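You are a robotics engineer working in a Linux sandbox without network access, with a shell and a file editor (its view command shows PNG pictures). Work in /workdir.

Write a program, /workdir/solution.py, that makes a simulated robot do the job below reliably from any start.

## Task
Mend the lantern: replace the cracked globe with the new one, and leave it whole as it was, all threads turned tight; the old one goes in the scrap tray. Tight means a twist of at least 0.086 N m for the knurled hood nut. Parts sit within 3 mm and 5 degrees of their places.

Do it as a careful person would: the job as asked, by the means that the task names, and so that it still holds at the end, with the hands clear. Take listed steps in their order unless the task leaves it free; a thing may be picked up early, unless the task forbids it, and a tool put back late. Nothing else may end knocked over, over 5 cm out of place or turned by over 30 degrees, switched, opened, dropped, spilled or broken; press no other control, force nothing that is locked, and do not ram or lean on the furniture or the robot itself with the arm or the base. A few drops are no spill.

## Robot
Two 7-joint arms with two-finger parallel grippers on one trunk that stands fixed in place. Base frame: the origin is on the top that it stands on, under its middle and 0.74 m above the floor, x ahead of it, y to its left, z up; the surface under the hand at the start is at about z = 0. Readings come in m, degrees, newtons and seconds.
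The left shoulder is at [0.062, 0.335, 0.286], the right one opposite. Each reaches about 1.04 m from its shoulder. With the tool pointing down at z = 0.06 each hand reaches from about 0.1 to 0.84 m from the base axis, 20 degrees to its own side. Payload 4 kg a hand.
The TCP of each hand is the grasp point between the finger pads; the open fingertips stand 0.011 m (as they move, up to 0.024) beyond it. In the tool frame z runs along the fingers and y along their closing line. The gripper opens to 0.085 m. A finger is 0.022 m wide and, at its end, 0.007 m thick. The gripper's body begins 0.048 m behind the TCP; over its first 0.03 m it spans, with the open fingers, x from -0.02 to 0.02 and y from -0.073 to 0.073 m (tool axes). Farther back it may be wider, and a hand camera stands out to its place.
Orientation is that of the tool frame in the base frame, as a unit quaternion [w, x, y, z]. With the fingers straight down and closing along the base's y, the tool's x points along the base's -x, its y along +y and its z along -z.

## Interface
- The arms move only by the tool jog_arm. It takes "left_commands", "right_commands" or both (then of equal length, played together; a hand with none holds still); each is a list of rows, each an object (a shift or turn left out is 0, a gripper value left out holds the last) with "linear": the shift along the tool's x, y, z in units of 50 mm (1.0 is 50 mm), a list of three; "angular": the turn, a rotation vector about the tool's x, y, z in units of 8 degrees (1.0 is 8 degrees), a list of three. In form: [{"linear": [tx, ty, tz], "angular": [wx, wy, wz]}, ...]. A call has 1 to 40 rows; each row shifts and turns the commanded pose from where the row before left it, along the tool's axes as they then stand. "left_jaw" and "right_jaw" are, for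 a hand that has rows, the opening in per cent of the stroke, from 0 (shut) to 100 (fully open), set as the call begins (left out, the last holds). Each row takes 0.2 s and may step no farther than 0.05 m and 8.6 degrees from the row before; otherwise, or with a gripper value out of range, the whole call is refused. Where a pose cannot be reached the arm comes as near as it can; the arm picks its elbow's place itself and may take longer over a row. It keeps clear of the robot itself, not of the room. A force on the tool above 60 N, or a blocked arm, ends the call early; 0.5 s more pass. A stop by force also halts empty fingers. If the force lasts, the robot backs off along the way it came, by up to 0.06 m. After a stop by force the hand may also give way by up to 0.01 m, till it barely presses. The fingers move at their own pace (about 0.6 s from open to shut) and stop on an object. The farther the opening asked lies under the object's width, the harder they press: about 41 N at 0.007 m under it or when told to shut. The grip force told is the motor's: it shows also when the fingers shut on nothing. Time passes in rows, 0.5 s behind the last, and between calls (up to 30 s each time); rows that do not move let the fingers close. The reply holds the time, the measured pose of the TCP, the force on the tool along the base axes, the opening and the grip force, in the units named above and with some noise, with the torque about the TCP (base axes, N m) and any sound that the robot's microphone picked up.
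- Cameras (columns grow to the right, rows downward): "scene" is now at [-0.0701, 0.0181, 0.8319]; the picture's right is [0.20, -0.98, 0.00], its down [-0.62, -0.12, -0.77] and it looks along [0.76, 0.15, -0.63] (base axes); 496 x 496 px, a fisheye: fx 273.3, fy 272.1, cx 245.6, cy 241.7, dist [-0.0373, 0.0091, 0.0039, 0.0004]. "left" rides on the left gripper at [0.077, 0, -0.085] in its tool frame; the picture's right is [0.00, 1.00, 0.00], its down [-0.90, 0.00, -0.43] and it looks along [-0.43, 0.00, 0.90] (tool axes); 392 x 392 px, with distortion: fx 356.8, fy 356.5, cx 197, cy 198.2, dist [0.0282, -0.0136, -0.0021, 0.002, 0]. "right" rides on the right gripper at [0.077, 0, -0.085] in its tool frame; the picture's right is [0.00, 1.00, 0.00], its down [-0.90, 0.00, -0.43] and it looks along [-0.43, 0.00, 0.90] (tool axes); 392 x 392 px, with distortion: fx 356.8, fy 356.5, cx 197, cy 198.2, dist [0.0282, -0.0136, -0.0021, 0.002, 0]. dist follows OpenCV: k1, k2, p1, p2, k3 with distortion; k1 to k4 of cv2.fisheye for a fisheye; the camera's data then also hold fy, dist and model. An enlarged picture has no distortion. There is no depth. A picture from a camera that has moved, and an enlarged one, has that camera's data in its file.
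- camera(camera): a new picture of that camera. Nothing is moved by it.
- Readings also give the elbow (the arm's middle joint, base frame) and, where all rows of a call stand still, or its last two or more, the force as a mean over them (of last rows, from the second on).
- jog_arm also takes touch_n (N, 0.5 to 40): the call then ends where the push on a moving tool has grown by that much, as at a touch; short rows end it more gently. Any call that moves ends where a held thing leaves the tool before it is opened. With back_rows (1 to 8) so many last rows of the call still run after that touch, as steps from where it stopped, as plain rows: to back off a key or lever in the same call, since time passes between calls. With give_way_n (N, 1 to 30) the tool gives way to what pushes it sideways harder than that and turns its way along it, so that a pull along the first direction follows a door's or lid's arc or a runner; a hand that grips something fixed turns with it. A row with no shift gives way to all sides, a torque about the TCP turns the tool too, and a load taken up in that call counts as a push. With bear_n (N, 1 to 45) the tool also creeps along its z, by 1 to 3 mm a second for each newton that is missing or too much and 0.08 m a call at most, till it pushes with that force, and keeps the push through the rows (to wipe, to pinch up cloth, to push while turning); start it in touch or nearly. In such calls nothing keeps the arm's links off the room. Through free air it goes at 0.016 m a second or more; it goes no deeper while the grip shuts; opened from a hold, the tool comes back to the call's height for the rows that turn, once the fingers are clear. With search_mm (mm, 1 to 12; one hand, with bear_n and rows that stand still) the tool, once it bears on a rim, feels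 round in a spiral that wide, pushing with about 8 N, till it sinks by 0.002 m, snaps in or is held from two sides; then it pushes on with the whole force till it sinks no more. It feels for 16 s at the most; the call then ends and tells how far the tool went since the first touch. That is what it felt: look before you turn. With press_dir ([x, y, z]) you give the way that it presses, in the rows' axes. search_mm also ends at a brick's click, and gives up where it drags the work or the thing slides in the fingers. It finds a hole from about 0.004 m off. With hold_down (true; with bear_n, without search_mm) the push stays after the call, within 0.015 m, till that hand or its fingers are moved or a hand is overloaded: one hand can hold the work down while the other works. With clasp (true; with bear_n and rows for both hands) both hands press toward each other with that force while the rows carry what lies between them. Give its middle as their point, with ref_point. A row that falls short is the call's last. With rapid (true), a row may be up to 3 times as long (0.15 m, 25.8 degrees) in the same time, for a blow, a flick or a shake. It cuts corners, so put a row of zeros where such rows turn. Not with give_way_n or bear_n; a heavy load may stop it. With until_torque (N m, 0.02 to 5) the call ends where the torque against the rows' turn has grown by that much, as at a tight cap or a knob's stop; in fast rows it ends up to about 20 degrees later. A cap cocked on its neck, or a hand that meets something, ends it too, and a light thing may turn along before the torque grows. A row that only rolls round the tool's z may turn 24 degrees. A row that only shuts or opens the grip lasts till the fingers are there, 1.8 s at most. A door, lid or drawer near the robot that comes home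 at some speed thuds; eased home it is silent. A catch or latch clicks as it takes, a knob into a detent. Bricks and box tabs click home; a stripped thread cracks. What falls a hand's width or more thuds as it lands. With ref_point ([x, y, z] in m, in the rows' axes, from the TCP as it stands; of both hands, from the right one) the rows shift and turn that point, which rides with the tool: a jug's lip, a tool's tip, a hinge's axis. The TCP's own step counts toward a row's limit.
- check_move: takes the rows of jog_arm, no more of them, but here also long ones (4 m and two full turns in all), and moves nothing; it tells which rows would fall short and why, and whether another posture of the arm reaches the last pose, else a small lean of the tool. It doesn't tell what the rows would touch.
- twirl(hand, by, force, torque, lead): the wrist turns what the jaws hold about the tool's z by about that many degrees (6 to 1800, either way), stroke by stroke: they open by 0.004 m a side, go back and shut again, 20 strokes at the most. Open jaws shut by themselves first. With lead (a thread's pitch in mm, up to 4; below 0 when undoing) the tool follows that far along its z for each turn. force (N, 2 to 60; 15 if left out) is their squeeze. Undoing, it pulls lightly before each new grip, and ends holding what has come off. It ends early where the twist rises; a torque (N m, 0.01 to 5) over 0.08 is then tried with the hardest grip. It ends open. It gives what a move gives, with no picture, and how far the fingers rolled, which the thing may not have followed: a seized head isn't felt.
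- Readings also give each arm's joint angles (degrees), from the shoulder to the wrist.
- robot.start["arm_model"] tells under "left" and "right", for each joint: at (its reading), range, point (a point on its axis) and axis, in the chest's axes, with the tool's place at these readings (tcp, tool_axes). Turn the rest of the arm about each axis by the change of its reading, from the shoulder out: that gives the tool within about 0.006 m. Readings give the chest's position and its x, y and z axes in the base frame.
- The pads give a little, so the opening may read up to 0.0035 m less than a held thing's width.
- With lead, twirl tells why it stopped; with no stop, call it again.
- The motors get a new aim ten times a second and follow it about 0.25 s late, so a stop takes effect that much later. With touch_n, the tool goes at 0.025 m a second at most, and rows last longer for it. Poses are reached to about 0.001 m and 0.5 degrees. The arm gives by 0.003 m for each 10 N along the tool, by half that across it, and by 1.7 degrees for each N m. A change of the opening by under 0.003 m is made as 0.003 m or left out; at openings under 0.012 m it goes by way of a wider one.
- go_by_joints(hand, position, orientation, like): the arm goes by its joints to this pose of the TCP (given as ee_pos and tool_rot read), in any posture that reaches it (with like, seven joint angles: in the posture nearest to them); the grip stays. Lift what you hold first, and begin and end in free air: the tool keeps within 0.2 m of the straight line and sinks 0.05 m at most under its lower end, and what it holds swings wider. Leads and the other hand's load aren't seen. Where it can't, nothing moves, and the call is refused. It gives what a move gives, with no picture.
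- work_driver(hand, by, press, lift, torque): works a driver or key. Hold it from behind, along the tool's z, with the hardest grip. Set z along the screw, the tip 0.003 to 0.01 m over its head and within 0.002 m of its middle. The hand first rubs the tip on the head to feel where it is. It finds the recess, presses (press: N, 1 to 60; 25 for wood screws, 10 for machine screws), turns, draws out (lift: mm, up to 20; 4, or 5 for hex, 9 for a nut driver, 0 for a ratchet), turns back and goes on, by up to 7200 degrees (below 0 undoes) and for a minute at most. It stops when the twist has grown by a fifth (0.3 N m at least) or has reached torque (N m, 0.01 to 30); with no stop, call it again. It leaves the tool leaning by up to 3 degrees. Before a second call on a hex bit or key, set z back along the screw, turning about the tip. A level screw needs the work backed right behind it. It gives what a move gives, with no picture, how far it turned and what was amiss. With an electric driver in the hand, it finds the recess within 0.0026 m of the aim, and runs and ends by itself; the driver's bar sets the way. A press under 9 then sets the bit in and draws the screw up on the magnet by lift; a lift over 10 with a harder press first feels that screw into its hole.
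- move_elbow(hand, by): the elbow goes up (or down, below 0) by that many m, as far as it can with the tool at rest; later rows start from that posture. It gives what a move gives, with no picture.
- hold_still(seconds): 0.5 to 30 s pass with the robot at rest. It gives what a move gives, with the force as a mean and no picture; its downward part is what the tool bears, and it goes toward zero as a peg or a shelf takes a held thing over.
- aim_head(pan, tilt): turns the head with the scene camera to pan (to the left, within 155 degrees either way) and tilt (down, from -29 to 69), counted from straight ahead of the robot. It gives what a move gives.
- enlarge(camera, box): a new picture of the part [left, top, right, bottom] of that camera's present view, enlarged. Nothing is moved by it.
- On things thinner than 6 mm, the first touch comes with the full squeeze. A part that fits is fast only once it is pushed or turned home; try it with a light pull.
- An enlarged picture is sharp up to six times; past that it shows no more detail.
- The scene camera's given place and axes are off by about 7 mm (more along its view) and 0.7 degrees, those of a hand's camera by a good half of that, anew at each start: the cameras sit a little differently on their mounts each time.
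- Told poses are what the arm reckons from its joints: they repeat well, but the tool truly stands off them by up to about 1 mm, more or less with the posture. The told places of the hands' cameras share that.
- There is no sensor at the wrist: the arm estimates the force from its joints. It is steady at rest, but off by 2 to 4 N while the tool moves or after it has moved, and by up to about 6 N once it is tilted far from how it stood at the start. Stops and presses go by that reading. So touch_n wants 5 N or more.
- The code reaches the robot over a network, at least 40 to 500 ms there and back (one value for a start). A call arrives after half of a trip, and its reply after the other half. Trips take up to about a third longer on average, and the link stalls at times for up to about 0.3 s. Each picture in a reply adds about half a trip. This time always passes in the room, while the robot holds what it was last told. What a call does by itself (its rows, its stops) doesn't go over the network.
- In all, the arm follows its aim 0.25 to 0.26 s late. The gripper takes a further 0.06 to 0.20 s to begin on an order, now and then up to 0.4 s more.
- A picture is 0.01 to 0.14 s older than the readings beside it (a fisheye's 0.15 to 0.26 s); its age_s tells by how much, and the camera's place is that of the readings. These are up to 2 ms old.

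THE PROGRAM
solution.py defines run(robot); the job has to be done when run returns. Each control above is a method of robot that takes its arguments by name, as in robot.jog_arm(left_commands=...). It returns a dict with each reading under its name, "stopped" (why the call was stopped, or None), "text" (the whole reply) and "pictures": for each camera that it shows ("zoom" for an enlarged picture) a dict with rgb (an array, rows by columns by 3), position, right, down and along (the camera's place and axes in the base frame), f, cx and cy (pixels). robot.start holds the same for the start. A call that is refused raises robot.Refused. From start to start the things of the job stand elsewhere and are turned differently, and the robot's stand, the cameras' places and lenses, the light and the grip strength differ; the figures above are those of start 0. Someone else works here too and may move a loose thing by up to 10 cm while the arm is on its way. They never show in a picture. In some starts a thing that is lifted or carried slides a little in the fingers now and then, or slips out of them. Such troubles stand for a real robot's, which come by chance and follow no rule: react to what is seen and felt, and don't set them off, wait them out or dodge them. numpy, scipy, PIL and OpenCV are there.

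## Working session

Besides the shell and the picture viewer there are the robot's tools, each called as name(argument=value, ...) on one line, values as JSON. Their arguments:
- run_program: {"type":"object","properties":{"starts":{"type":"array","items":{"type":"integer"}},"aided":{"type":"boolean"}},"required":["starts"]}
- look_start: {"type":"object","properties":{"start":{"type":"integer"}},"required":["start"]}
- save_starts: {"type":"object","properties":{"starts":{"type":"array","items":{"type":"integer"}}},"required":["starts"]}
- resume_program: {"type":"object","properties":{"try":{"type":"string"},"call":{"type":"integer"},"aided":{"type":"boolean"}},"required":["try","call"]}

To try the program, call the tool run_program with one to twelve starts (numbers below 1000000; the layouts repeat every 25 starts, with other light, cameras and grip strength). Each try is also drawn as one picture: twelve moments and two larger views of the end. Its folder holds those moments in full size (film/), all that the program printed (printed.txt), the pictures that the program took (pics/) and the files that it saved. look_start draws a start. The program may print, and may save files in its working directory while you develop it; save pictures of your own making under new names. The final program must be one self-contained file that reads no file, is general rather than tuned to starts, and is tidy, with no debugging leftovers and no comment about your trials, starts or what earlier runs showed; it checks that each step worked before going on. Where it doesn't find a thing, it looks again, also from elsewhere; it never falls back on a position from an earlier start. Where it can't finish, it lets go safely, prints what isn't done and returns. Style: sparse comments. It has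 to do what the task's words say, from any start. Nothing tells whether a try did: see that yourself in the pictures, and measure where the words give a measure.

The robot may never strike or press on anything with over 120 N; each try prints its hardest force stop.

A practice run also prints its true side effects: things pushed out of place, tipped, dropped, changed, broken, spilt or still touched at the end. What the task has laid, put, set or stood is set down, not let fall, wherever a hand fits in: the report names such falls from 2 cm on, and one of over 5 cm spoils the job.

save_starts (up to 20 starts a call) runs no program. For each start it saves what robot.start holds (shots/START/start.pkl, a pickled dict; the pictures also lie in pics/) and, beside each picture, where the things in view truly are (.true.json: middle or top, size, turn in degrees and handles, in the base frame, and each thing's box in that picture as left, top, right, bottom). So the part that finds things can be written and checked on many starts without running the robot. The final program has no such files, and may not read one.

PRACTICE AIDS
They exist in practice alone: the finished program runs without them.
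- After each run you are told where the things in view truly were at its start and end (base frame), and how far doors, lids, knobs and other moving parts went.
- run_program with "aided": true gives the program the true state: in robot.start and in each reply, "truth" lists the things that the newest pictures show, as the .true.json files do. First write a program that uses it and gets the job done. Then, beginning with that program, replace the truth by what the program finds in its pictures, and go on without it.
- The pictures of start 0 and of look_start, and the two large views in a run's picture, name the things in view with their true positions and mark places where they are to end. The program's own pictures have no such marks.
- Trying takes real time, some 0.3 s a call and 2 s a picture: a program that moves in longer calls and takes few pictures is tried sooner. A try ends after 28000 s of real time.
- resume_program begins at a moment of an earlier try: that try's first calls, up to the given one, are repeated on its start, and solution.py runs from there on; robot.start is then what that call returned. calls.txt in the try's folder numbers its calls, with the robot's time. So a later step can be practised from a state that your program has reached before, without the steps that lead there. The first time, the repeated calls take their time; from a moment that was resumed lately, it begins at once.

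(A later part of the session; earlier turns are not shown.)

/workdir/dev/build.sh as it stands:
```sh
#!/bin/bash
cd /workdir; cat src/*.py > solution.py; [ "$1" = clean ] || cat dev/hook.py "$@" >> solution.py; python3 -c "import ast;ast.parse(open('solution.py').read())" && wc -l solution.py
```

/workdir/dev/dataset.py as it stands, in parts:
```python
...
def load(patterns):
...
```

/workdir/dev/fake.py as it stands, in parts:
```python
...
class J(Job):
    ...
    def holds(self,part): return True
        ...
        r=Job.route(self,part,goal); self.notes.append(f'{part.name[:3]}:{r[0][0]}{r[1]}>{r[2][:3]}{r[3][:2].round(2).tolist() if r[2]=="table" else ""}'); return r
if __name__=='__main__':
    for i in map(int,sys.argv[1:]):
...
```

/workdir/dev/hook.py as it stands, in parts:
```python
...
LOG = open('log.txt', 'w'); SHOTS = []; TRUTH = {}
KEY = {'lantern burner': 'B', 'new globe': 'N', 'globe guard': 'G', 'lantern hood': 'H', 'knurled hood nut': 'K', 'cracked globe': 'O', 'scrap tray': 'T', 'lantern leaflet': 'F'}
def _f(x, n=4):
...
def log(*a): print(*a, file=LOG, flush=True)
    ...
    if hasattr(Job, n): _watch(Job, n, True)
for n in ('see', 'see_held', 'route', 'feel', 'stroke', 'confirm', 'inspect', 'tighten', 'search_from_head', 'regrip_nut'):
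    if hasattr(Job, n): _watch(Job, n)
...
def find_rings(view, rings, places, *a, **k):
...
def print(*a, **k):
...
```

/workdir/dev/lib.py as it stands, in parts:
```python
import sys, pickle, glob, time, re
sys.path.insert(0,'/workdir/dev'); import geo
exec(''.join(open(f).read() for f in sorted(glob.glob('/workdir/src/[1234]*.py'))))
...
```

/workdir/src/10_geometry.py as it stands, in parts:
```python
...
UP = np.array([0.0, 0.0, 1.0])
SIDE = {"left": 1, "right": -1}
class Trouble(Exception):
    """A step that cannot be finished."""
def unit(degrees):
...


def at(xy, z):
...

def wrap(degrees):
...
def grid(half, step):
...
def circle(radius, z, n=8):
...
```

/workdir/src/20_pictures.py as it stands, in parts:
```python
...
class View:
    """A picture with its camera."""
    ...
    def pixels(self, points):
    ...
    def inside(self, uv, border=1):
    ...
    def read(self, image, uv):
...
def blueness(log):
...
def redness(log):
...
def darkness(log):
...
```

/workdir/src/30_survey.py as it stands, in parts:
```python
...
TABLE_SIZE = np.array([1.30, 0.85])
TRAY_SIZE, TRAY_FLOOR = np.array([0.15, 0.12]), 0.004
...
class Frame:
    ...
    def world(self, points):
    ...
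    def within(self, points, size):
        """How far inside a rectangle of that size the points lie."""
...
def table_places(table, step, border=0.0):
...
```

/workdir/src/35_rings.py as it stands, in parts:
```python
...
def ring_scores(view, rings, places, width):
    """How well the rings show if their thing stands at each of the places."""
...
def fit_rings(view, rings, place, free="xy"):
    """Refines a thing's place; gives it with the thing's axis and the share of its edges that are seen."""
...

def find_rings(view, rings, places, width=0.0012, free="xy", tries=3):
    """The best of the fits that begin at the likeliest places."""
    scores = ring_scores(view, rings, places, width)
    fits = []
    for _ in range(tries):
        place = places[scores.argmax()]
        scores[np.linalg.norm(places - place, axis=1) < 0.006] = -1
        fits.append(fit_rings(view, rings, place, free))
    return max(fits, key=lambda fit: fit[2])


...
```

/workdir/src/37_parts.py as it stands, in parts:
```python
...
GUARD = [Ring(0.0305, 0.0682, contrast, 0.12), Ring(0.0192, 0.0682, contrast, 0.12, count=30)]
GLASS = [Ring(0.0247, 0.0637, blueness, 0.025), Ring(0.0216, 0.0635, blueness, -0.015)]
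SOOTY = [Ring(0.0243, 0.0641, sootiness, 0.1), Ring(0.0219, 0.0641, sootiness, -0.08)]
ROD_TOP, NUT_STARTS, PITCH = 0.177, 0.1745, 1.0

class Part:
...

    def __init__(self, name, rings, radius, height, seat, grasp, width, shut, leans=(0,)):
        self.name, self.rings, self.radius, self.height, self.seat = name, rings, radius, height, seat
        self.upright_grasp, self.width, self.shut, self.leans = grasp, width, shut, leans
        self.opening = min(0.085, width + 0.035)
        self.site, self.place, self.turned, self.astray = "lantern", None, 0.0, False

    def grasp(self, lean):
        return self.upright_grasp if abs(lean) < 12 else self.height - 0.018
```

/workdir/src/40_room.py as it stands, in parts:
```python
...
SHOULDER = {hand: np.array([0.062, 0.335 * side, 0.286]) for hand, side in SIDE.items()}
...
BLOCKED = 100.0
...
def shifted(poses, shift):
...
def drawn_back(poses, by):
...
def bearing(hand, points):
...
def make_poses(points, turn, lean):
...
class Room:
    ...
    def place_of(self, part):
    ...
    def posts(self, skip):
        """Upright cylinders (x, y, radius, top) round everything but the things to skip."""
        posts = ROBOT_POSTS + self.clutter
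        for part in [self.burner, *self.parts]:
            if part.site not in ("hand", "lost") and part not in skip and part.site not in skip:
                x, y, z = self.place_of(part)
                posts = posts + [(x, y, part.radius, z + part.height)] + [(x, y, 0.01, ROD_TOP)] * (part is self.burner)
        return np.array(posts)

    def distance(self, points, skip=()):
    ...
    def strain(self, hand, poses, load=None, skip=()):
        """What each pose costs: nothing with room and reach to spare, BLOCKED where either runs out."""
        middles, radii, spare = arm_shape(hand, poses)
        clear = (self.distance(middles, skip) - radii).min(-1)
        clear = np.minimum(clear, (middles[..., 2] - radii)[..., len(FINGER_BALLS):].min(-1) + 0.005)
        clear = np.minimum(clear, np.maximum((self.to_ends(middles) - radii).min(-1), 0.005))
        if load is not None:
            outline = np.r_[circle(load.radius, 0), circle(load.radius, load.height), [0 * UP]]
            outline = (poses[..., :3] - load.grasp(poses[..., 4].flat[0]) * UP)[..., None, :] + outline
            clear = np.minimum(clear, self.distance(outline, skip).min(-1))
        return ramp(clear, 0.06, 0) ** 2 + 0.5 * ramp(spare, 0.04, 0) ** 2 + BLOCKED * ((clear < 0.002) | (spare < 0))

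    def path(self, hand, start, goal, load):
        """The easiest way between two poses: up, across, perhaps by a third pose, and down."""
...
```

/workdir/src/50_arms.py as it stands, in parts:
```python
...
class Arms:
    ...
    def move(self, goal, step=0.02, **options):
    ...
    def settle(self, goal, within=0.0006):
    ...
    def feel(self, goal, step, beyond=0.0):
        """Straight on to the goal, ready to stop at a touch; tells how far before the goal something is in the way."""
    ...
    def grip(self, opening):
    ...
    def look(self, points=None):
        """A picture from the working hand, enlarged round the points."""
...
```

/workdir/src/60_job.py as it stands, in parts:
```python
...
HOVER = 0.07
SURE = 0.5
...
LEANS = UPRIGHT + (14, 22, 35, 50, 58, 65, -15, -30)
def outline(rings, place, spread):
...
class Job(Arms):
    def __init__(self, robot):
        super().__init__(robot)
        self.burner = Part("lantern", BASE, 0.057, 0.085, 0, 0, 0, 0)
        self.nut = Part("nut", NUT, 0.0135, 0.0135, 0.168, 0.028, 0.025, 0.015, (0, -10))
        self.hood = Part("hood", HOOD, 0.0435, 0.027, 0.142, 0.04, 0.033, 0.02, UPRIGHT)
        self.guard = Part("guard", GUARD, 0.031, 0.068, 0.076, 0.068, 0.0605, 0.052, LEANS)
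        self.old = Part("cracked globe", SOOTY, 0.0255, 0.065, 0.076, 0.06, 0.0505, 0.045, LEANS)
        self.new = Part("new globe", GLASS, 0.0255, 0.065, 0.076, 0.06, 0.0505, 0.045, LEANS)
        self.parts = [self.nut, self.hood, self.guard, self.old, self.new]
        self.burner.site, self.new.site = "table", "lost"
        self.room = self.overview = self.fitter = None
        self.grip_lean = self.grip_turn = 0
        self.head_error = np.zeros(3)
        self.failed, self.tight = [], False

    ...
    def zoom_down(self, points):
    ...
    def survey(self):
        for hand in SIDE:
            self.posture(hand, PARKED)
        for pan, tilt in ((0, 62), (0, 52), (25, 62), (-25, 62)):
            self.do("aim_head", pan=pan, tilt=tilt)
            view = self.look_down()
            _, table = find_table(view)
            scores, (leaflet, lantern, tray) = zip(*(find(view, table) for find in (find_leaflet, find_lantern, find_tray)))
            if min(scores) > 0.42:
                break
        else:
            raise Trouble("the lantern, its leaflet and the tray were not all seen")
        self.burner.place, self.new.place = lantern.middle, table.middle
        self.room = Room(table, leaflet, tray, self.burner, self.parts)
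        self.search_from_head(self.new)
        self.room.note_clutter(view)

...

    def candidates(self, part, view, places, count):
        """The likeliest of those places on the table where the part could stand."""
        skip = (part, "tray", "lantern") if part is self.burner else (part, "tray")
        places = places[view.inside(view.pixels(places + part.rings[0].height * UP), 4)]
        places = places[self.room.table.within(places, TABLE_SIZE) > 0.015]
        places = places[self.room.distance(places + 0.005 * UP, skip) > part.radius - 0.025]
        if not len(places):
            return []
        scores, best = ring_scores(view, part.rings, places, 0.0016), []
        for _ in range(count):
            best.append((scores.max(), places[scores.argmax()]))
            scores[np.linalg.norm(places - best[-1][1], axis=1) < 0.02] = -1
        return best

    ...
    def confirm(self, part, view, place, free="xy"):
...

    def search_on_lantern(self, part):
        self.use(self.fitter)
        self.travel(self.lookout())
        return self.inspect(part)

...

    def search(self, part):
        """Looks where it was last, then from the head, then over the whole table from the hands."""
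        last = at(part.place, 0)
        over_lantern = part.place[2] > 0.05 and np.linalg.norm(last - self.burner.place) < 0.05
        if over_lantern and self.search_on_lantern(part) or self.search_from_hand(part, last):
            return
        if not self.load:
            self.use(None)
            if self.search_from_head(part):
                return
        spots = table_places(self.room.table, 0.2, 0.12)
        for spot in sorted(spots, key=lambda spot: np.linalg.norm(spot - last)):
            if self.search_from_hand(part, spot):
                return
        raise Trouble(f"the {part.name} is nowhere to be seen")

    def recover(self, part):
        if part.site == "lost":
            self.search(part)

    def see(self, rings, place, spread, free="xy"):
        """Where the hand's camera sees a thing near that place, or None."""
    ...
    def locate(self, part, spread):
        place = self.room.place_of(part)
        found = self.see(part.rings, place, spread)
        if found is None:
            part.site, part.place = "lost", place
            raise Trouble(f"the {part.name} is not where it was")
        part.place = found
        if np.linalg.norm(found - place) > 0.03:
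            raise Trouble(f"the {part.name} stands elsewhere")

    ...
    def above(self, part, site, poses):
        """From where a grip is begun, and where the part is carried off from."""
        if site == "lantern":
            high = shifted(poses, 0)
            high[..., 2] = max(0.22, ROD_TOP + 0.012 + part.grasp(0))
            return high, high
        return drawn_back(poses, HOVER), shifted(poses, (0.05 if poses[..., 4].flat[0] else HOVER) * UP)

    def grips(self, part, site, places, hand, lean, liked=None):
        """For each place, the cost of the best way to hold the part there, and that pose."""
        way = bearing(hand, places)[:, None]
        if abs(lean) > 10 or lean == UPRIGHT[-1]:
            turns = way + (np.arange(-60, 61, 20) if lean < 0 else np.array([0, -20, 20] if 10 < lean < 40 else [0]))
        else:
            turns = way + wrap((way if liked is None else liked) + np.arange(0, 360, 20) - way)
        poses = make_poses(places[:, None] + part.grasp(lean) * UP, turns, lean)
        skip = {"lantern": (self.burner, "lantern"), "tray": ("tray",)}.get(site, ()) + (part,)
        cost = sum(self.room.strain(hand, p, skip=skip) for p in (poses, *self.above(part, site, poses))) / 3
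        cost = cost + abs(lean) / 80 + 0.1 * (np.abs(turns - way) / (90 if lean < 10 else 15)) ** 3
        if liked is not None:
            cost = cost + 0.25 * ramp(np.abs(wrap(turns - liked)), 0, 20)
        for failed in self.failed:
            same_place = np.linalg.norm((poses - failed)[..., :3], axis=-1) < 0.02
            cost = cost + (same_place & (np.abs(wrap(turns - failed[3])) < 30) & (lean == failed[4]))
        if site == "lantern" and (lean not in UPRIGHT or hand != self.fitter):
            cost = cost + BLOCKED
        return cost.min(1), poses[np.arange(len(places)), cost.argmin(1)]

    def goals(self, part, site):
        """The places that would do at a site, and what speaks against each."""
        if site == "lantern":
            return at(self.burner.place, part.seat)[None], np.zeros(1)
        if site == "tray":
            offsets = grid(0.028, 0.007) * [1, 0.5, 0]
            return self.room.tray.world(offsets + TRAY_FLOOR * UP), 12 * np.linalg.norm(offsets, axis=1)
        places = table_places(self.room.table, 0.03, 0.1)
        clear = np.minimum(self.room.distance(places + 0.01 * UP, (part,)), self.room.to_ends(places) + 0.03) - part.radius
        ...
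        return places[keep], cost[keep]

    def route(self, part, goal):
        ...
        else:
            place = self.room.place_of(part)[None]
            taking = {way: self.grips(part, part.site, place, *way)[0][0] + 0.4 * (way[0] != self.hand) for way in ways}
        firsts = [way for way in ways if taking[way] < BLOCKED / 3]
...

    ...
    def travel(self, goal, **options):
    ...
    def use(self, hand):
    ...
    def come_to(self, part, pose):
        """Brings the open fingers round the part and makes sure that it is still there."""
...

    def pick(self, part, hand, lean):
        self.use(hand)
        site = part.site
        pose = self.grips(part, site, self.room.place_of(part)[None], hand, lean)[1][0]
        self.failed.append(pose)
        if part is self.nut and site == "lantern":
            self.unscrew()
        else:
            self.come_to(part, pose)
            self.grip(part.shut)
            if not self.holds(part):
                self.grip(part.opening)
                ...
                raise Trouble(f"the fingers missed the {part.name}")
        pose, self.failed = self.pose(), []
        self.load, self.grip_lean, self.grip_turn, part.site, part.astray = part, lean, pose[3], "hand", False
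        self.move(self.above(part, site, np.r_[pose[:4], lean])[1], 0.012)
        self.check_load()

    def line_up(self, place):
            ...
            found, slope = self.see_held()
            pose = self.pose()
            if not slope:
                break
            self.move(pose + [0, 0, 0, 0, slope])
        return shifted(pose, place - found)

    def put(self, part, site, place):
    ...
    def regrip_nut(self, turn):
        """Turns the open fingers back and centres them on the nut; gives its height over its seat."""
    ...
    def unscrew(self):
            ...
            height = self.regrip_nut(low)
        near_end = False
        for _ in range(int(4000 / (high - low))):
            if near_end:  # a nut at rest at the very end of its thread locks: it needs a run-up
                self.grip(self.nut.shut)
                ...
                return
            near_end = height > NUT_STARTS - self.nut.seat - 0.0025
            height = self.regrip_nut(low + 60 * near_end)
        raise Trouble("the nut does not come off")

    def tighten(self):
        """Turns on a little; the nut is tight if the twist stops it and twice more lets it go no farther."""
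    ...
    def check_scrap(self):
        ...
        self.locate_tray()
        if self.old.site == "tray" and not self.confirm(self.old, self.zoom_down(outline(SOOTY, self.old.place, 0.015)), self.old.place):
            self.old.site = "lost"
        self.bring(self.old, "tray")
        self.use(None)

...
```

View /workdir/pics/m.png

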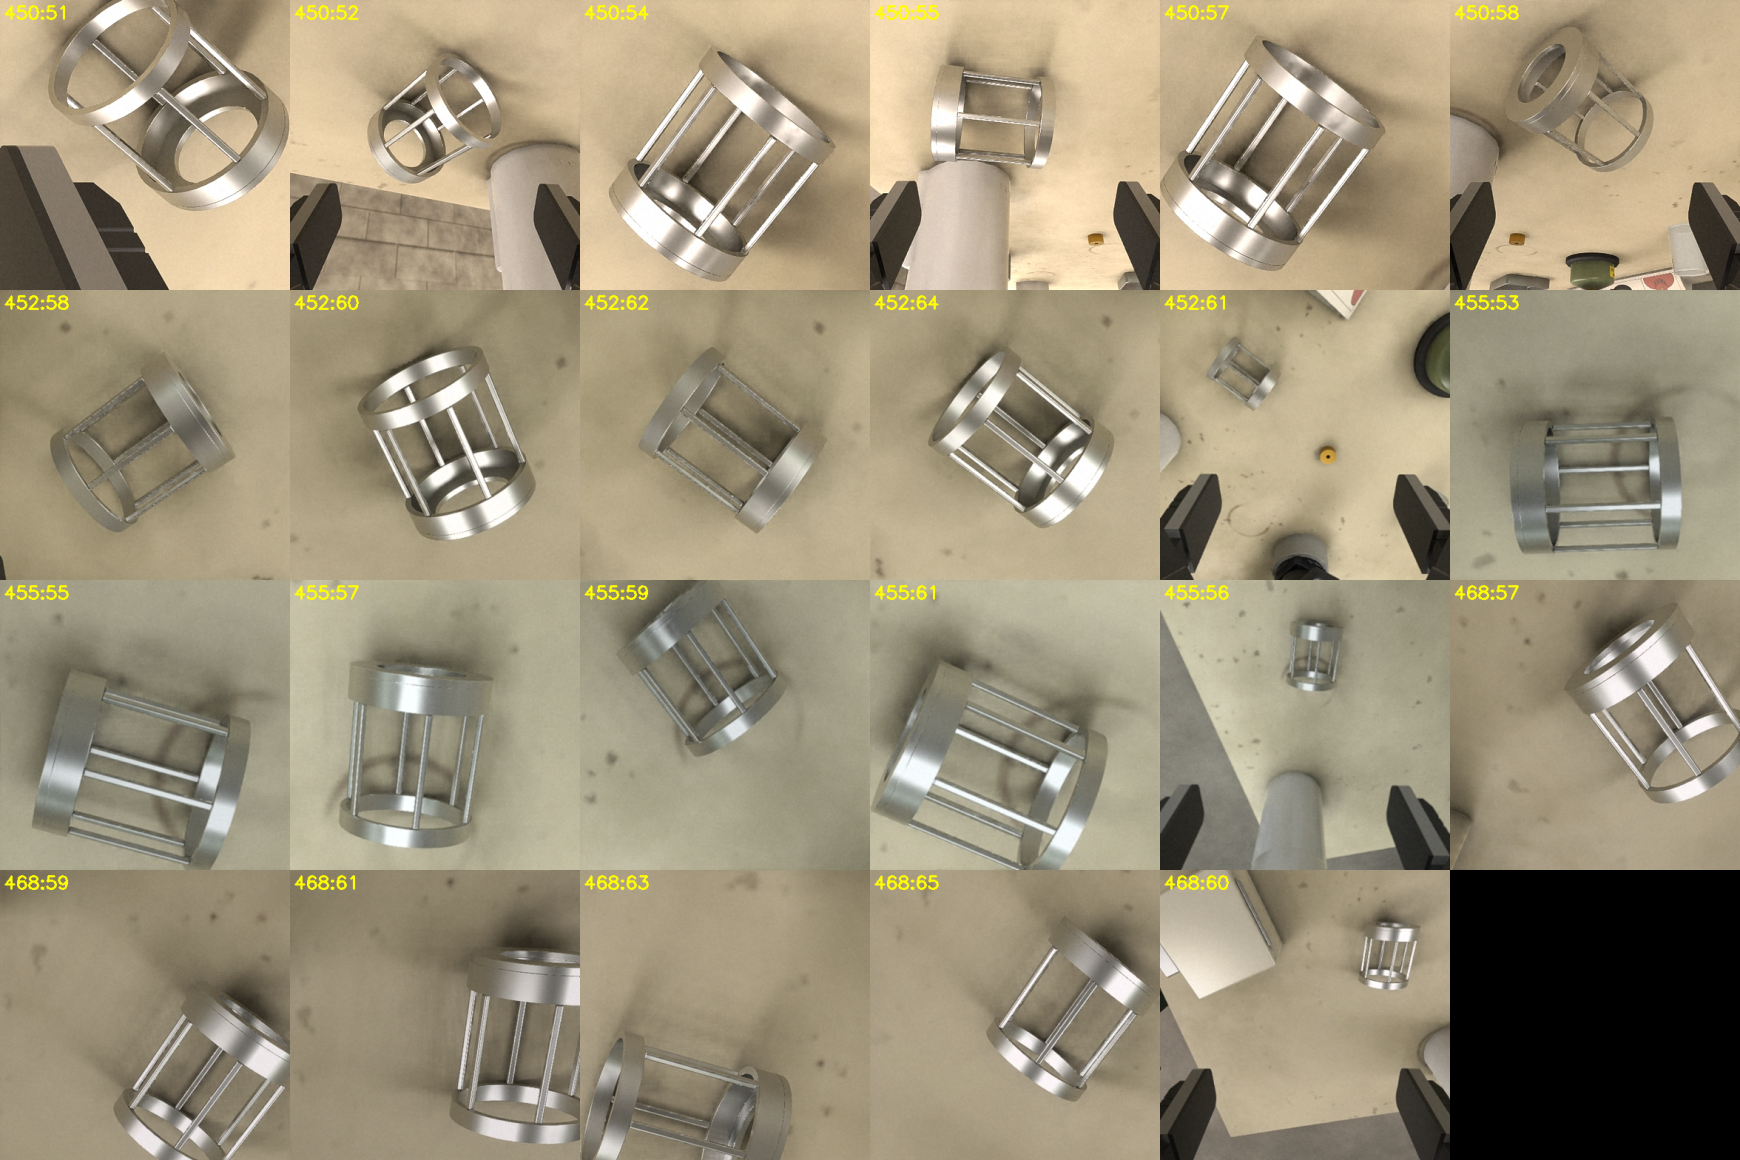

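```bash
cd /workdir && cat > src/36_lying.py <<'E'
class Tube:
    """A tube on its side, by the outlines of its solid bands (from and to, measured from its foot)."""

    def __init__(self, radius, bands, channel, step):
        self.radius, self.channel, self.step = radius, channel, step
        self.bands = np.array(bands) - np.max(bands) / 2

    def scores(self, view, places, turn, width):
        """How well it shows if it lies at each of the places with its top toward turn."""
        axis, middles = unit(turn), (places + self.radius * UP)[:, None]
        sight = view.eye - middles
        side = np.cross(axis, sight)
        side /= np.linalg.norm(side, axis=-1, keepdims=True)
        angles, edges = np.radians(np.linspace(-70, 70, 9))[:, None], []
        for low, high in self.bands:
            for end, out in ((low, -1), (high, 1)):
                facing = np.sign(out * (sight @ axis - end))[..., None]
                arc = np.sin(angles) * side - facing * np.cos(angles) * np.cross(side, axis)
                edges.append((end * axis + self.radius * arc, out * axis))
            along = np.arange(low + 0.003, high - 0.002, 0.005)[:, None] * axis
            edges += [(along + self.radius * out, out) for out in (side, -side)]
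        inner, outer = (view.pixels(np.hstack([middles + points + d * out for points, out in edges])) for d in (-width, width))
        strength = self.channel((view.read(view.log, inner) - view.read(view.log, outer)) / self.step)
        return (np.tanh(strength / 2) * view.inside(outer)).mean(1)

    def find(self, view, places, turns, width):
        scores = np.array([self.scores(view, places, turn, width) for turn in turns])
        return scores.max(0), np.asarray(turns)[scores.argmax(0)]

    def fit(self, view, place):
        """The place and turn near that place at which it shows best, and how well."""
        turns = np.arange(0, 360, 8)
        for step, width in ((0.004, 0.003), (0.001, 0.0012)):
            places = place + grid(5 * step, step)
            scores, best = self.find(view, places, turns, width)
            place, turn = places[scores.argmax()], best[scores.argmax()]
            turns = turn + np.r_[-8:9:2, 172:189:2]
        return place, turn, scores.max()


E
cat > dev/t_lying.py <<'E'
import sys; sys.path.insert(0,'/workdir/dev')
from lib import *
T={'guard':Tube(0.0305,[(0,0.008),(0.055,0.068)],contrast,0.15),'cracked globe':Tube(0.0245,[(0,0.064)],sootiness,0.12),'new globe':Tube(0.0247,[(0,0.064)],blueness,0.035)}
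R={'guard':GUARD,'cracked globe':SOOTY,'new globe':GLASS}
NAME={'guard':'globe guard'}
if __name__=='__main__':
  for f in sorted(glob.glob('/workdir/runs/02[78]_*/shots.pkl')):
    S=pickle.load(open(f,'rb')); rows={}
    for i,s in enumerate(S):
        if 'aim' not in s: continue
        n=s['aim']; tr={t['name']:t for t in s['truth'] if 'centre' in t}.get(NAME.get(n,n))
        if not tr or tr['tilt']<80: continue
        true=at(tr['centre'],0); v=View(s['pic'],s['mount'] if s['mount'] is not None else np.zeros(6)); w=View(S[i-1]['pic'],s['mount'] if s['mount'] is not None else np.zeros(6))
        p,turn,sc=T[n].fit(v,true+[0.006,-0.004,0])
        t0=time.time(); places=at(w.eye+w.axes[2]*w.eye[2]/-w.axes[2,2],0)+grid(0.22,0.005); places=places[w.inside(w.pixels(places+0.03*UP),4)]
        cs,ct=T[n].find(w,places,range(0,360,12),0.003); d=np.linalg.norm(places-true,axis=1); dt=time.time()-t0
        up=max(find_rings(v,R[n],true+grid(0.04,0.0025),free='xyz')[2] for _ in [0])
        rows.setdefault(n,[]).append('%.2f e%.0f a%+.0f up%.2f|c%.2f/%.2f'%(sc,1000*np.linalg.norm(p-true),wrap(turn-s['laid'][n][1]) if n=='guard' else wrap(2*(turn-s['laid'][n][1]))/2,up,cs[d<0.008].max(initial=0),cs[d>0.04].max()))
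    for n,r in rows.items(): print(f.split('/')[-2][-3:],n[:3],'  '.join(r),'%.1fs'%dt,flush=True)
E
python3 dev/t_lying.py
```

```text
425 cra 0.30 e11 a+64 up0.28|c0.33/0.39  0.34 e1 a+2 up0.31|c0.36/0.44  0.40 e3 a-2 up0.33|c0.44/0.36  0.33 e1 a+2 up0.37|c0.35/0.43  0.34 e10 a+6 up0.40|c0.39/0.47 3.3s
444 cra 0.50 e0 a-0 up0.32|c0.46/0.45  0.40 e1 a-0 up0.30|c0.42/0.37  0.43 e1 a+2 up0.36|c0.50/0.47  0.45 e1 a-0 up0.34|c0.41/0.47  0.46 e2 a-0 up0.34|c0.47/0.41 2.9s
444 new 0.70 e1 a+0 up0.24|c0.74/0.42  0.69 e2 a+0 up0.22|c0.78/0.42  0.73 e1 a+0 up0.20|c0.83/0.56  0.60 e2 a-2 up0.20|c0.68/0.46  0.67 e1 a+0 up0.16|c0.81/0.37 2.9s
446 cra 0.38 e16 a-1 up0.33|c0.39/0.37  0.42 e2 a-5 up0.36|c0.48/0.50  0.40 e1 a-1 up0.28|c0.41/0.50  0.40 e1 a-1 up0.32|c0.40/0.58  0.38 e0 a-1 up0.38|c0.47/0.58 2.9s
450 new 0.78 e0 a-1 up0.24|c0.88/0.31  0.79 e0 a-1 up0.25|c0.88/0.45  0.79 e1 a-1 up0.28|c0.87/0.40  0.81 e1 a-1 up0.23|c0.81/0.42  0.77 e0 a-1 up0.32|c0.76/0.43 3.5s
452 gua 0.62 e1 a+0 up0.48|c0.57/0.64  0.79 e0 a+0 up0.48|c0.82/0.73  0.65 e1 a+0 up0.42|c0.60/0.72  0.80 e1 a+0 up0.51|c0.71/0.68 3.0s
452 cra 0.39 e0 a-0 up0.33|c0.43/0.30  0.45 e0 a-0 up0.30|c0.48/0.29  0.41 e1 a-0 up0.30|c0.45/0.37  0.41 e1 a-0 up0.31|c0.45/0.29  0.42 e1 a-0 up0.30|c0.44/0.36 3.0s
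452 new 0.78 e1 a+0 up0.23|c0.90/0.31  0.70 e1 a+0 up0.30|c0.84/0.54  0.75 e1 a+0 up0.24|c0.85/0.54  0.74 e1 a+0 up0.19|c0.82/0.55  0.71 e1 a+0 up0.21|c0.83/0.36 3.0s
455 gua 0.75 e1 a+1 up0.48|c0.75/0.59  0.69 e1 a+1 up0.44|c0.67/0.66  0.68 e1 a+1 up0.51|c0.69/0.68  0.64 e1 a+1 up0.55|c0.64/0.62  0.56 e12 a+7 up0.49|c0.72/0.69 3.1s
455 cra 0.36 e1 a-2 up0.28|c0.40/0.28  0.38 e1 a-0 up0.32|c0.38/0.55  0.39 e0 a-0 up0.40|c0.47/0.26  0.35 e1 a-0 up0.31|c0.46/0.61  0.43 e13 a-4 up0.32|c0.46/0.26 3.1s
455 new 0.79 e1 a+0 up0.26|c0.77/0.41  0.76 e1 a+0 up0.30|c0.81/0.42  0.76 e1 a+0 up0.22|c0.73/0.38  0.74 e1 a+0 up0.23|c0.80/0.46  0.76 e0 a+0 up0.21|c0.78/0.47 3.1s
468 gua 0.54 e12 a-158 up0.44|c0.76/0.52  0.50 e16 a-154 up0.50|c0.70/0.65  0.45 e14 a+8 up0.45|c0.72/0.66  0.35 e17 a-168 up0.37|c0.60/0.82  0.71 e0 a+0 up0.47|c0.76/0.62 3.1s
468 cra 0.35 e6 a-3 up0.28|c0.38/0.34  0.37 e1 a-1 up0.39|c0.39/0.27  0.40 e1 a+1 up0.33|c0.47/0.43  0.39 e1 a+1 up0.31|c0.35/0.43  0.39 e5 a+1 up0.35|c0.46/0.45 3.1s
468 new 0.73 e1 a-0 up0.29|c0.84/0.38  0.76 e0 a-0 up0.25|c0.84/0.40  0.74 e1 a-0 up0.22|c0.81/0.32  0.69 e0 a-0 up0.28|c0.77/0.54  0.76 e0 a-0 up0.26|c0.79/0.37 3.1s
```

```bash
cd /workdir && cat > dev/t_lying2.py <<'E'
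import sys; sys.path.insert(0,'/workdir/dev')
from t_lying import *
def steel(log): return np.maximum(blueness(log), -darkness(log)/3)
def steel2(log): return blueness(log)+np.abs(darkness(log))/4
def brown(log): return darkness(log)/3+redness(log)
V={'guard':[('con',contrast,0.15),('con.3',contrast,0.3),('blue',blueness,0.04),('steel',steel,0.05),('steel2',steel2,0.06)],'cracked globe':[('dark',darkness,0.15),('brown',brown,0.08),('red',redness,0.04)]}
D=[]
for f in sorted(glob.glob('/workdir/runs/02[78]_*/shots.pkl')):
    S=pickle.load(open(f,'rb'))
    for i,s in enumerate(S):
        if 'aim' not in s: continue
        n=s['aim']; tr={t['name']:t for t in s['truth'] if 'centre' in t}.get(NAME.get(n,n))
        if not tr or tr['tilt']<80: continue
        m=s['mount'] if s['mount'] is not None else np.zeros(6)
        D.append((n,at(tr['centre'],0),View(s['pic'],m),View(S[i-1]['pic'],m),s['laid'][n][1]))
for n in sys.argv[1:]:
    for name,ch,st in V[n]:
        t=Tube(T[n].radius,T[n].bands+T[n].bands.max(),ch,st); a=[];b=[];c=[]
        for m,true,v,w,top in D:
            if m==n:
                if not v.inside(v.pixels(true+circle(0.04,0.03))).all(): continue
                p,turn,sc=t.fit(v,true+[0.006,-0.004,0]); a.append('%.2f%s'%(sc,'' if np.linalg.norm(p-true)<0.003 and abs(wrap((turn-top)*(1 if n=='guard' else 2)))<12 else '!'))
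                places=true+grid(0.2,0.007); places=places[w.inside(w.pixels(places+0.03*UP),4)]
                cs,ct=t.find(w,places,range(0,360,15),0.003); d=np.linalg.norm(places-true,axis=1)
                k=np.where(d>0.05,cs,-1).argmax(); c.append('%.2f/%.2f'%(cs[d<0.008].max(initial=0),cs[k]))
            elif len(b)<16 and hash(str(true))%2 or 0: b.append(t.fit(v,true)[2])
        print(n,name,'fine',' '.join(a),'\n   other tubes max %.2f'%max(b,default=0),'coarse',' '.join(c),flush=True)
E
(python3 dev/t_lying2.py guard > /tmp/a.txt 2>&1 &); python3 dev/t_lying2.py 'cracked globe'; while pgrep -f t_lying2 >/dev/null; do sleep 2; done; cat /tmp/a.txt
```

```text
cracked globe dark fine 0.42 0.56 0.63! 0.57 0.60 0.77 0.64 0.66 0.71 0.67 0.70 0.76 0.72 0.73 0.75 0.83 0.84 0.76 0.75 0.81 0.65 0.66 0.62 0.67 0.65 0.71 0.67 0.64 0.72 
   other tubes max 0.47 coarse 0.43/0.63 0.60/0.44 0.68/0.46 0.59/0.42 0.56/0.47 0.64/0.58 0.63/0.53 0.65/0.55 0.63/0.52 0.64/0.56 0.65/0.43 0.68/0.60 0.65/0.55 0.61/0.52 0.67/0.58 0.65/0.51 0.70/0.39 0.62/0.46 0.64/0.51 0.66/0.34 0.68/0.44 0.62/0.51 0.56/0.26 0.68/0.49 0.58/0.45 0.57/0.42 0.64/0.48 0.56/0.49 0.68/0.43
cracked globe brown fine 0.41 0.56 0.63! 0.56 0.59 0.74 0.63 0.65 0.72 0.65 0.66 0.73 0.69 0.71 0.71 0.79 0.80 0.72 0.71 0.77 0.64 0.63 0.63 0.65 0.65 0.67 0.66 0.62 0.70 
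   other tubes max 0.44 coarse 0.43/0.56 0.58/0.39 0.67/0.39 0.57/0.36 0.57/0.44 0.62/0.51 0.61/0.45 0.63/0.46 0.61/0.44 0.62/0.46 0.63/0.40 0.65/0.70 0.63/0.70 0.61/0.57 0.64/0.67 0.65/0.48 0.68/0.35 0.60/0.41 0.62/0.48 0.66/0.24 0.65/0.35 0.64/0.55 0.56/0.20 0.66/0.55 0.58/0.40 0.54/0.33 0.63/0.38 0.54/0.48 0.67/0.36
cracked globe red fine 0.37 0.47 0.56 0.45 0.49 0.65 0.53 0.57 0.61 0.59 0.54 0.55 0.51 0.57 0.53 0.58 0.60 0.53 0.54 0.58 0.53 0.51 0.57 0.54 0.54 0.49 0.53 0.51 0.58 
   other tubes max 0.26 coarse 0.41/0.26 0.45/0.20 0.57/0.19 0.48/0.21 0.50/0.27 0.51/0.20 0.48/0.43 0.50/0.43 0.48/0.22 0.51/0.42 0.50/0.29 0.51/0.70 0.50/0.69 0.53/0.70 0.56/0.70 0.55/0.16 0.56/0.16 0.49/0.25 0.50/0.17 0.54/0.15 0.51/0.19 0.55/0.56 0.49/0.17 0.55/0.59 0.49/0.18 0.39/0.19 0.54/0.25 0.43/0.48 0.58/0.23
guard con fine 0.62 0.79 0.65 0.80 0.75 0.68 0.64 0.56! 0.71 
   other tubes max 0.54 coarse 0.56/0.59 0.70/0.64 0.60/0.65 0.72/0.63 0.69/0.49 0.66/0.43 0.57/0.41 0.64/0.59 0.76/0.47
guard con.3 fine 0.40 0.61 0.45 0.64 0.54 0.49 0.46 0.55 0.56 
   other tubes max 0.45 coarse 0.35/0.46 0.53/0.56 0.36/0.54 0.50/0.57 0.49/0.42 0.45/0.29 0.37/0.32 0.43/0.51 0.56/0.38
guard blue fine 0.42! 0.43 0.53! 0.49! 0.29! 0.39! 0.42! 0.39! 0.48! 
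   other tubes max 0.37 coarse 0.44/0.33 0.38/0.29 0.48/0.28 0.40/0.29 0.34/0.22 0.34/0.23 0.37/0.20 0.31/0.25 0.45/0.28
guard steel fine 0.42! 0.44 0.51! 0.51! 0.41! 0.39! 0.42! 0.38! 0.47! 
   other tubes max 0.42 coarse 0.43/0.48 0.39/0.45 0.45/0.48 0.39/0.53 0.39/0.39 0.40/0.25 0.37/0.28 0.38/0.47 0.43/0.32
guard steel2 fine 0.48 0.59 0.57! 0.60! 0.59 0.42! 0.45! 0.48! 0.56! 
   other tubes max 0.43 coarse 0.51/0.48 0.51/0.53 0.55/0.51 0.55/0.55 0.51/0.38 0.47/0.30 0.45/0.29 0.48/0.45 0.59/0.37
```

```bash
cd /workdir && cat > dev/t_conf.py <<'E'
import glob,re,pickle,numpy as np,collections
R=collections.defaultdict(list)
N={'GLASS':'new globe','SOOTY':'cracked globe','GUARD':'globe guard','HOOD':'lantern hood','NUT':'knurled hood nut'}
for f in sorted(glob.glob('/workdir/runs/02[3678]_*/log.txt')):
    L=open(f).read().split('\n'); S=pickle.load(open(f.replace('log.txt','shots.pkl'),'rb')); last={}
    truth=[]
    for s in S:
        last.update({t['name']:t for t in s['truth'] or [] if 'centre' in t}); truth.append(dict(last))
    for i,l in enumerate(L):
        if l.startswith('  pic'): k=int(l.split()[1])
        if l.startswith('  = confirm'):
            name,place,share,_=S[k]['fits'][-1]; t=truth[k].get(N.get(name))
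            if t: R[name,S[k]['cam']=='scene',np.linalg.norm(np.array(t['centre'][:2])-place[:2])<0.025 and t['tilt']<20].append(round(float(share),2))
for k in sorted(R): print(k,sorted(R[k]))
E
python3 dev/t_conf.py
```

```text
('GLASS', False, np.False_) [0.2, 0.29, 0.36, 0.37, 0.38, 0.38, 0.43, 0.44, 0.47, 0.5, 0.53, 0.55, 0.61]
('GLASS', False, True) [1.0, 1.0, 1.0, 1.0]
('GLASS', True, np.False_) [0.18, 0.22, 0.38, 0.41, 0.43, 0.44, 0.45, 0.47, 0.57, 0.95]
('GLASS', True, True) [0.5, 0.7, 0.74, 0.74, 0.78, 0.82, 0.84, 0.89, 0.89, 0.9, 0.91, 0.91, 0.97, 0.98, 0.98, 0.98, 0.99, 0.99, 0.99, 0.99, 0.99, 1.0, 1.0, 1.0, 1.0, 1.0, 1.0, 1.0, 1.0, 1.0, 1.0]
('GUARD', False, False) [0.51, 0.52, 0.53, 0.55, 0.6]
('GUARD', False, True) [0.99]
('HOOD', False, True) [0.96, 0.99, 0.99, 1.0, 1.0]
('NUT', False, True) [0.89, 0.93, 0.93, 0.98, 0.98, 1.0]
('SOOTY', False, True) [1.0]
('SOOTY', True, True) [0.18, 0.61, 0.76, 0.82, 0.85, 0.85, 0.86, 0.86, 0.87, 0.87, 0.87, 0.89, 0.9, 0.9, 0.9, 0.91, 0.96, 0.99, 1.0, 1.0, 1.0, 1.0]
```

```bash
cd /workdir && python3 - <<'E'
import re
def sub(p,*pairs):
    s=open(p).read()
    for old,new in pairs:
        assert s.count(old)==1,(p,old,s.count(old))
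        s=s.replace(old,new)
    open(p,'w').write(s)
s=open('src/36_lying.py').read()
i=s.index('    def find(')
s=s[:i]+'''    def fit(self, view, place):
        """How well it shows near that place, where, and with its top which way."""
        turns = np.arange(0, 360, 8)
        for half, step, width in ((0.024, 0.004, 0.003), (0.008, 0.001, 0.0012)):
            places = place + grid(half, step)
            scores = np.array([self.scores(view, places, turn, width) for turn in turns])
            place, turn = places[scores.max(0).argmax()], turns[scores.max(1).argmax()]
            turns = turn + np.r_[-8:9:2, 172:189:2]
        return 1.2 * scores.max(), place, turn


'''
open('src/36_lying.py','w').write(s)
sub('src/37_parts.py',
("ROD_TOP, NUT_STARTS","""FALLEN_GUARD = Tube(0.0305, [(0, 0.008), (0.055, 0.068)], contrast, 0.15)
FALLEN_GLASS = Tube(0.0247, [(0, 0.064)], blueness, 0.035)
FALLEN_SOOTY = Tube(0.0245, [(0, 0.064)], darkness, 0.15)
ROD_TOP, NUT_STARTS"""),
("shut, leans=(0,)):","shut, leans=(0,), tube=None):"),
("self.shut, self.leans = grasp, width, shut, leans","self.shut, self.leans, self.tube = grasp, width, shut, leans, tube"),
("""0.0, False
""","""0.0, False
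        self.lying = None  # the way its top points, if it has fallen over
"""))
sub('src/40_room.py',
("""                posts = posts + [(x, y, part.radius, z + part.height)] + [(x, y, 0.01, ROD_TOP)] * (part is self.burner)
""","""                radius = part.radius if part.lying is None else np.hypot(part.radius, part.height / 2)
                posts = posts + [(x, y, radius, z + part.height)] + [(x, y, 0.01, ROD_TOP)] * (part is self.burner)
"""),
("""        clear = (self.distance(middles, skip) - radii).min(-1)
""","""        to_other_arm = np.linalg.norm(middles[..., :2] - SHOULDER[hand][:2] * [1, -1], axis=-1) - 0.055
        clear = (np.minimum(self.distance(middles, skip), to_other_arm) - radii).min(-1)
"""))
s=open('src/60_job.py').read()
a=s.index('    def candidates('); b=s.index('    def search_on_lantern(')
s=s[:a]+'''    def candidates(self, part, view, places):
        """The likeliest of those places on the table for the part, standing or lying."""
        skip = (part, "tray", "lantern") if part is self.burner else (part, "tray")
        places = places[view.inside(view.pixels(places + part.rings[0].height * UP), 4)]
        places = places[self.room.table.within(places, TABLE_SIZE) > 0.015]
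        places = places[self.room.distance(places + 0.005 * UP, skip) > part.radius - 0.025]
        if len(places) < 10:
            return []
        likely = [(*peak, False) for peak in peaks(ring_scores(view, part.rings, places, 0.0016), places, 2)]
        if part.tube and part.dropped:
            scores = np.max([part.tube.scores(view, places[::3], turn, 0.003) for turn in range(0, 360, 15)], 0)
            likely += [(*peak, True) for peak in peaks(scores, places[::3], 2)]
        return likely

    def sighting(self, part, place, lying, look, free="xy"):
        """How well the part shows near that place in a closer look, where, and how it lies."""
        if lying:
            return part.tube.fit(look(place + grid(0.06, 0.06) + part.radius * UP), place)
        view = look(outline(part.rings, place, 0.014))
        found, _, share = find_rings(view, part.rings, place + grid(0.009, 0.0015), free=free)
        return share, found, None

    def believe(self, part, sightings, sure):
        share, found, lying = max(sightings, key=lambda sighting: sighting[0], default=(0, None, None))
        if share > sure:
            in_tray = self.room.tray.within(found, TRAY_SIZE) > 0.01
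            part.site, part.place, part.lying = "tray" if in_tray else "table", at(found, TRAY_FLOOR * in_tray), lying
        return share > sure

    def search_from_head(self, part, sure):
        likely = []
        for u, v in itertools.product((-0.42, 0, 0.42), (-0.2, 0.2)):
            view = self.zoom_down(self.room.table.world(grid(0.24, 0.24) + [u, v, 0.03]))
            likely += self.candidates(part, view, self.room.table.world(grid(0.225, 0.003) + [u, v, 0]))
        likely.sort(key=lambda candidate: -candidate[0])
        likely = [c for c in likely if not c[2]][:3] + [c for c in likely if c[2]][:3]
        return self.believe(part, [self.sighting(part, place, lying, self.zoom_down) for _, place, lying in likely], sure)

    def search_from_hand(self, part, spot, sure):
        lenses = []
        for hand in [self.hand] if self.load else SIDE:
            for lean in [self.grip_lean] if self.load else (0, 25, 50):
                poses = drawn_back(make_poses(at(spot, 0.03), bearing(hand, spot) + np.arange(-90, 91, 45), lean), 0.24)
                strain = self.room.strain(hand, poses, self.load) + lean / 100 + (hand != self.hand)
                lenses.append((strain.min(), hand, poses[strain.argmin()]))
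        strain, hand, pose = min(lenses, key=lambda lens: lens[0])
        if strain >= BLOCKED:
            return False
        self.use(hand)
        self.travel(pose)
        likely = self.candidates(part, self.look(), at(spot, 0) + grid(0.22, 0.0025))
        return self.believe(part, [self.sighting(part, place, lying, self.look, "xyz") for _, place, lying in likely], sure)

'''+s[b:]
a=s.index('    def search(self'); b=s.index('    def recover(')
s=s[:a]+'''    def search(self, part):
        """Looks where it was last, then from the head, then over the whole table from the hands."""
        last = at(part.place, 0)
        if part.place[2] > 0.05 and np.linalg.norm(last - self.burner.place) < 0.05 and self.search_on_lantern(part):
            return
        spots = sorted(table_places(self.room.table, 0.2, 0.12), key=lambda spot: np.linalg.norm(spot - last))
        for sure in (0.67, SURE):
            if self.search_from_hand(part, last, sure):
                return
            if not self.load:
                self.use(None)
                if self.search_from_head(part, sure):
                    return
            if any(self.search_from_hand(part, spot, sure) for spot in spots):
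                return
        raise Trouble(f"the {part.name} is nowhere to be seen")

'''+s[b:]
open('src/60_job.py','w').write(s)
sub('src/35_rings.py',
('''def find_rings(view, rings, places, width=0.0012, free="xy", tries=3):
    """The best of the fits that begin at the likeliest places."""
    scores = ring_scores(view, rings, places, width)
    fits = []
    for _ in range(tries):
        place = places[scores.argmax()]
        scores[np.linalg.norm(places - place, axis=1) < 0.006] = -1
        fits.append(fit_rings(view, rings, place, free))
    return max(fits, key=lambda fit: fit[2])
''','''def peaks(scores, places, count, apart=0.02):
    for _ in range(count):
        place = places[scores.argmax()]
        yield scores.max(), place
        scores = np.where(np.linalg.norm(places - place, axis=1) < apart, -1, scores)


def find_rings(view, rings, places, width=0.0012, free="xy", tries=3):
    """The best of the fits that begin at the likeliest places."""
    starts = peaks(ring_scores(view, rings, places, width), places, tries, 0.006)
    return max((fit_rings(view, rings, place, free) for _, place in starts), key=lambda fit: fit[2])
'''))
sub('src/37_parts.py',("""        self.site, self.place, self.turned, self.astray = "lantern", None, 0.0, False
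""","""        self.site, self.place, self.turned, self.astray, self.dropped = "lantern", None, 0.0, False, False
"""))
sub('src/60_job.py',
("0.0605, 0.052, LEANS)","0.0605, 0.052, LEANS, FALLEN_GUARD)"),
("SOOTY, 0.0255, 0.065, 0.076, 0.06, 0.0505, 0.045, LEANS)","SOOTY, 0.0255, 0.065, 0.076, 0.06, 0.0505, 0.045, LEANS, FALLEN_SOOTY)"),
("GLASS, 0.0255, 0.065, 0.076, 0.06, 0.0505, 0.045, LEANS)","GLASS, 0.0255, 0.065, 0.076, 0.06, 0.0505, 0.045, LEANS, FALLEN_GLASS)"),
("self.search_from_head(self.new)","self.search_from_head(self.new, SURE)"),
("""        place = self.room.place_of(part)
        found = self.see(part.rings, place, spread)
        if found is None:
""","""        place = self.room.place_of(part)
        if part.lying is None:
            found = self.see(part.rings, place, spread)
        else:
            share, found, part.lying = self.sighting(part, place, True, self.look)
            found = found if share > SURE else None
        if found is None:
"""),
("""        return drawn_back(poses, HOVER), shifted(poses, (0.05 if poses[..., 4].flat[0] else HOVER) * UP)
""","""        return drawn_back(poses, HOVER), shifted(poses, (0.05 if poses[..., 4].flat[0] else HOVER) * UP)

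    def grip_cost(self, part, site, hand, poses):
        skip = {"lantern": (self.burner, "lantern"), "tray": ("tray",)}.get(site, ()) + (part,)
        cost = sum(self.room.strain(hand, p, skip=skip) for p in (poses, *self.above(part, site, poses))) / 3
        for failed in self.failed:
            off = poses - failed
            cost = cost + (np.linalg.norm(off[..., :3], axis=-1) < 0.02) * (np.abs(wrap(off[..., 3:])).sum(-1) < 25)
        return cost
"""),
("""        skip = {"lantern": (self.burner, "lantern"), "tray": ("tray",)}.get(site, ()) + (part,)
        cost = sum(self.room.strain(hand, p, skip=skip) for p in (poses, *self.above(part, site, poses))) / 3
        cost = cost + abs(lean)""","""        cost = self.grip_cost(part, site, hand, poses) + abs(lean)"""),
("""        for failed in self.failed:
            same_place = np.linalg.norm((poses - failed)[..., :3], axis=-1) < 0.02
            cost = cost + (same_place & (np.abs(wrap(turns - failed[3])) < 30) & (lean == failed[4]))
""",""),
("""    def goals(self, part, site):""","""    def taking(self, part, hand, lean):
        \"\"\"The cost and pose of the best grip where the part is, such that it stands upright at that lean.\"\"\"
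        if part.lying is None:
            cost, poses = self.grips(part, part.site, self.room.place_of(part)[None], hand, lean)
        else:
            tops = part.lying + np.array([0] if part is self.guard else [0, 180])
            points = part.place + (part.grasp(lean) - part.height / 2) * unit(tops) + (part.radius + 0.003) * UP
            poses = make_poses(points, tops + 180 * (lean < 0), lean - np.copysign(90, lean))
            cost = self.grip_cost(part, part.site, hand, poses)
        return cost.min(), poses[cost.argmin()]

    def goals(self, part, site):"""),
("""            place = self.room.place_of(part)[None]
            taking = {way: self.grips(part, part.site, place, *way)[0][0] + 0.4""","""            taking = {way: self.taking(part, *way)[0] + 0.4"""),
("""    def pick(self, part, hand, lean):
        self.use(hand)
        site = part.site
        pose = self.grips(part, site, self.room.place_of(part)[None], hand, lean)[1][0]
        self.failed.append(pose)
""","""    def come_to_fallen(self, part, lean):
        self.travel(drawn_back(self.taking(part, self.hand, lean)[1], HOVER), opening=0.085)
        self.locate(part, 0.035)
        cost, pose = self.taking(part, self.hand, lean)
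        if cost >= BLOCKED / 3 or abs(wrap(pose[3] - self.pose()[3])) > 30:
            raise Trouble(f"the {part.name} lies otherwise")
        self.settle(drawn_back(pose, HOVER), 0.001)
        if self.feel(pose, 0.005) > 0.003:
            raise Trouble(f"the fingers met something over the {part.name}")

    def pick(self, part, hand, lean):
        self.use(hand)
        site, pose = part.site, self.taking(part, hand, lean)[1]
        self.trying = pose
"""),
("""            self.come_to(part, pose)
            self.grip(part.shut)
""","""            self.come_to(part, pose) if part.lying is None else self.come_to_fallen(part, lean)
            self.grip(part.shut)
"""),
("""        pose, self.failed = self.pose(), []
        self.load, self.grip_lean, self.grip_turn, part.site, part.astray = part, lean, pose[3], "hand", False
        self.move(self.above(part, site, np.r_[pose[:4], lean])[1], 0.012)
""","""        pose, self.trying, self.failed = np.r_[self.pose()[:4], pose[4]], None, []
        self.load, self.grip_lean, self.grip_turn = part, lean, pose[3]
        part.site, part.astray, part.lying = "hand", False, None
        self.move(self.above(part, site, pose)[1], 0.012)
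"""),
("self.failed, self.tight = [], False","self.trying, self.failed, self.tight = None, [], False"),
("""        pose = self.pose()
        if self.load and not self.holds(self.load):
            self.load.site, self.load.place = "lost", pose[:3]
""","""        pose = self.pose()
        if self.trying is not None:
            self.failed, self.trying = self.failed + [self.trying], None
        if self.load and not self.holds(self.load):
            self.load.site, self.load.place, self.load.dropped = "lost", pose[:3], True
"""),
("""        near_end = False
        for _ in range(int(4000 / (high - low))):
""","""        near_end = height > NUT_STARTS - self.nut.seat - 0.0025
        if near_end:
            self.regrip_nut(low + 60)
        for _ in range(int(4000 / (high - low))):
"""),
("""        if self.old.site == "tray" and not self.confirm(self.old, self.zoom_down(outline(SOOTY, self.old.place, 0.015)), self.old.place):
            self.old.site = "lost"
""","""        if self.old.site == "tray":
            sighting = self.sighting(self.old, self.old.place, self.old.lying is not None, self.zoom_down)
            if not self.believe(self.old, [sighting], SURE):
                self.old.site = "lost"
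"""),
)
sub('dev/hook.py',("'confirm', ","'sighting', 'believe', 'taking_', "))
E
grep -n "dropped" src/*.py; python3 dev/fake.py 0 6 11; grep -n "GLASS" runs/02[36]*/log.txt | grep -v "= " | awk '{print}' | head -0
```

```text
src/37_parts.py:26:        self.site, self.place, self.turned, self.astray, self.dropped = "lantern", None, 0.0, False, False
src/60_job.py:78:        if part.tube and part.dropped:
src/60_job.py:476:            self.load.site, self.load.place, self.load.dropped = "lost", pose[:3], True
0  t 260 cpu 8 caddy 9.000 clutter 0 L[0.404 0.038] N[0.413 0.283] T[ 0.365 -0.28 ]
    nut:l0>tab[0.22, 0.1] hoo:l0>tab[0.61, 0.25] gua:l0>tab[0.22, -0.08] cra:l0>tra new:l0>lan gua:l0>lan hoo:l0>lan nut:l0>lan stroke 250
6  t 290 cpu 10 caddy 9.000 clutter 4 L[0.302 0.157] N[0.242 0.313] T[ 0.063 -0.16 ]
    nut:r0>tab[0.12, 0.16] hoo:r0>tab[0.2, -0.01] gua:r0>tab[0.31, -0.33] cra:r0>tab[0.44, 0.14] cra:r-15>tra new:r0>lan gua:r0>lan hoo:r0>lan nut:r0>lan stroke 250
11  t 260 cpu 8 caddy 0.151 clutter 0 L[0.233 0.302] N[0.218 0.013] T[ 0.3  -0.32]
    nut:r0>tab[0.15, 0.14] hoo:r0>tab[0.3, 0.14] gua:r0>tab[0.33, -0.07] cra:r0>tra new:r0>lan gua:r0>lan hoo:r0>lan nut:r0>lan stroke 200
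```

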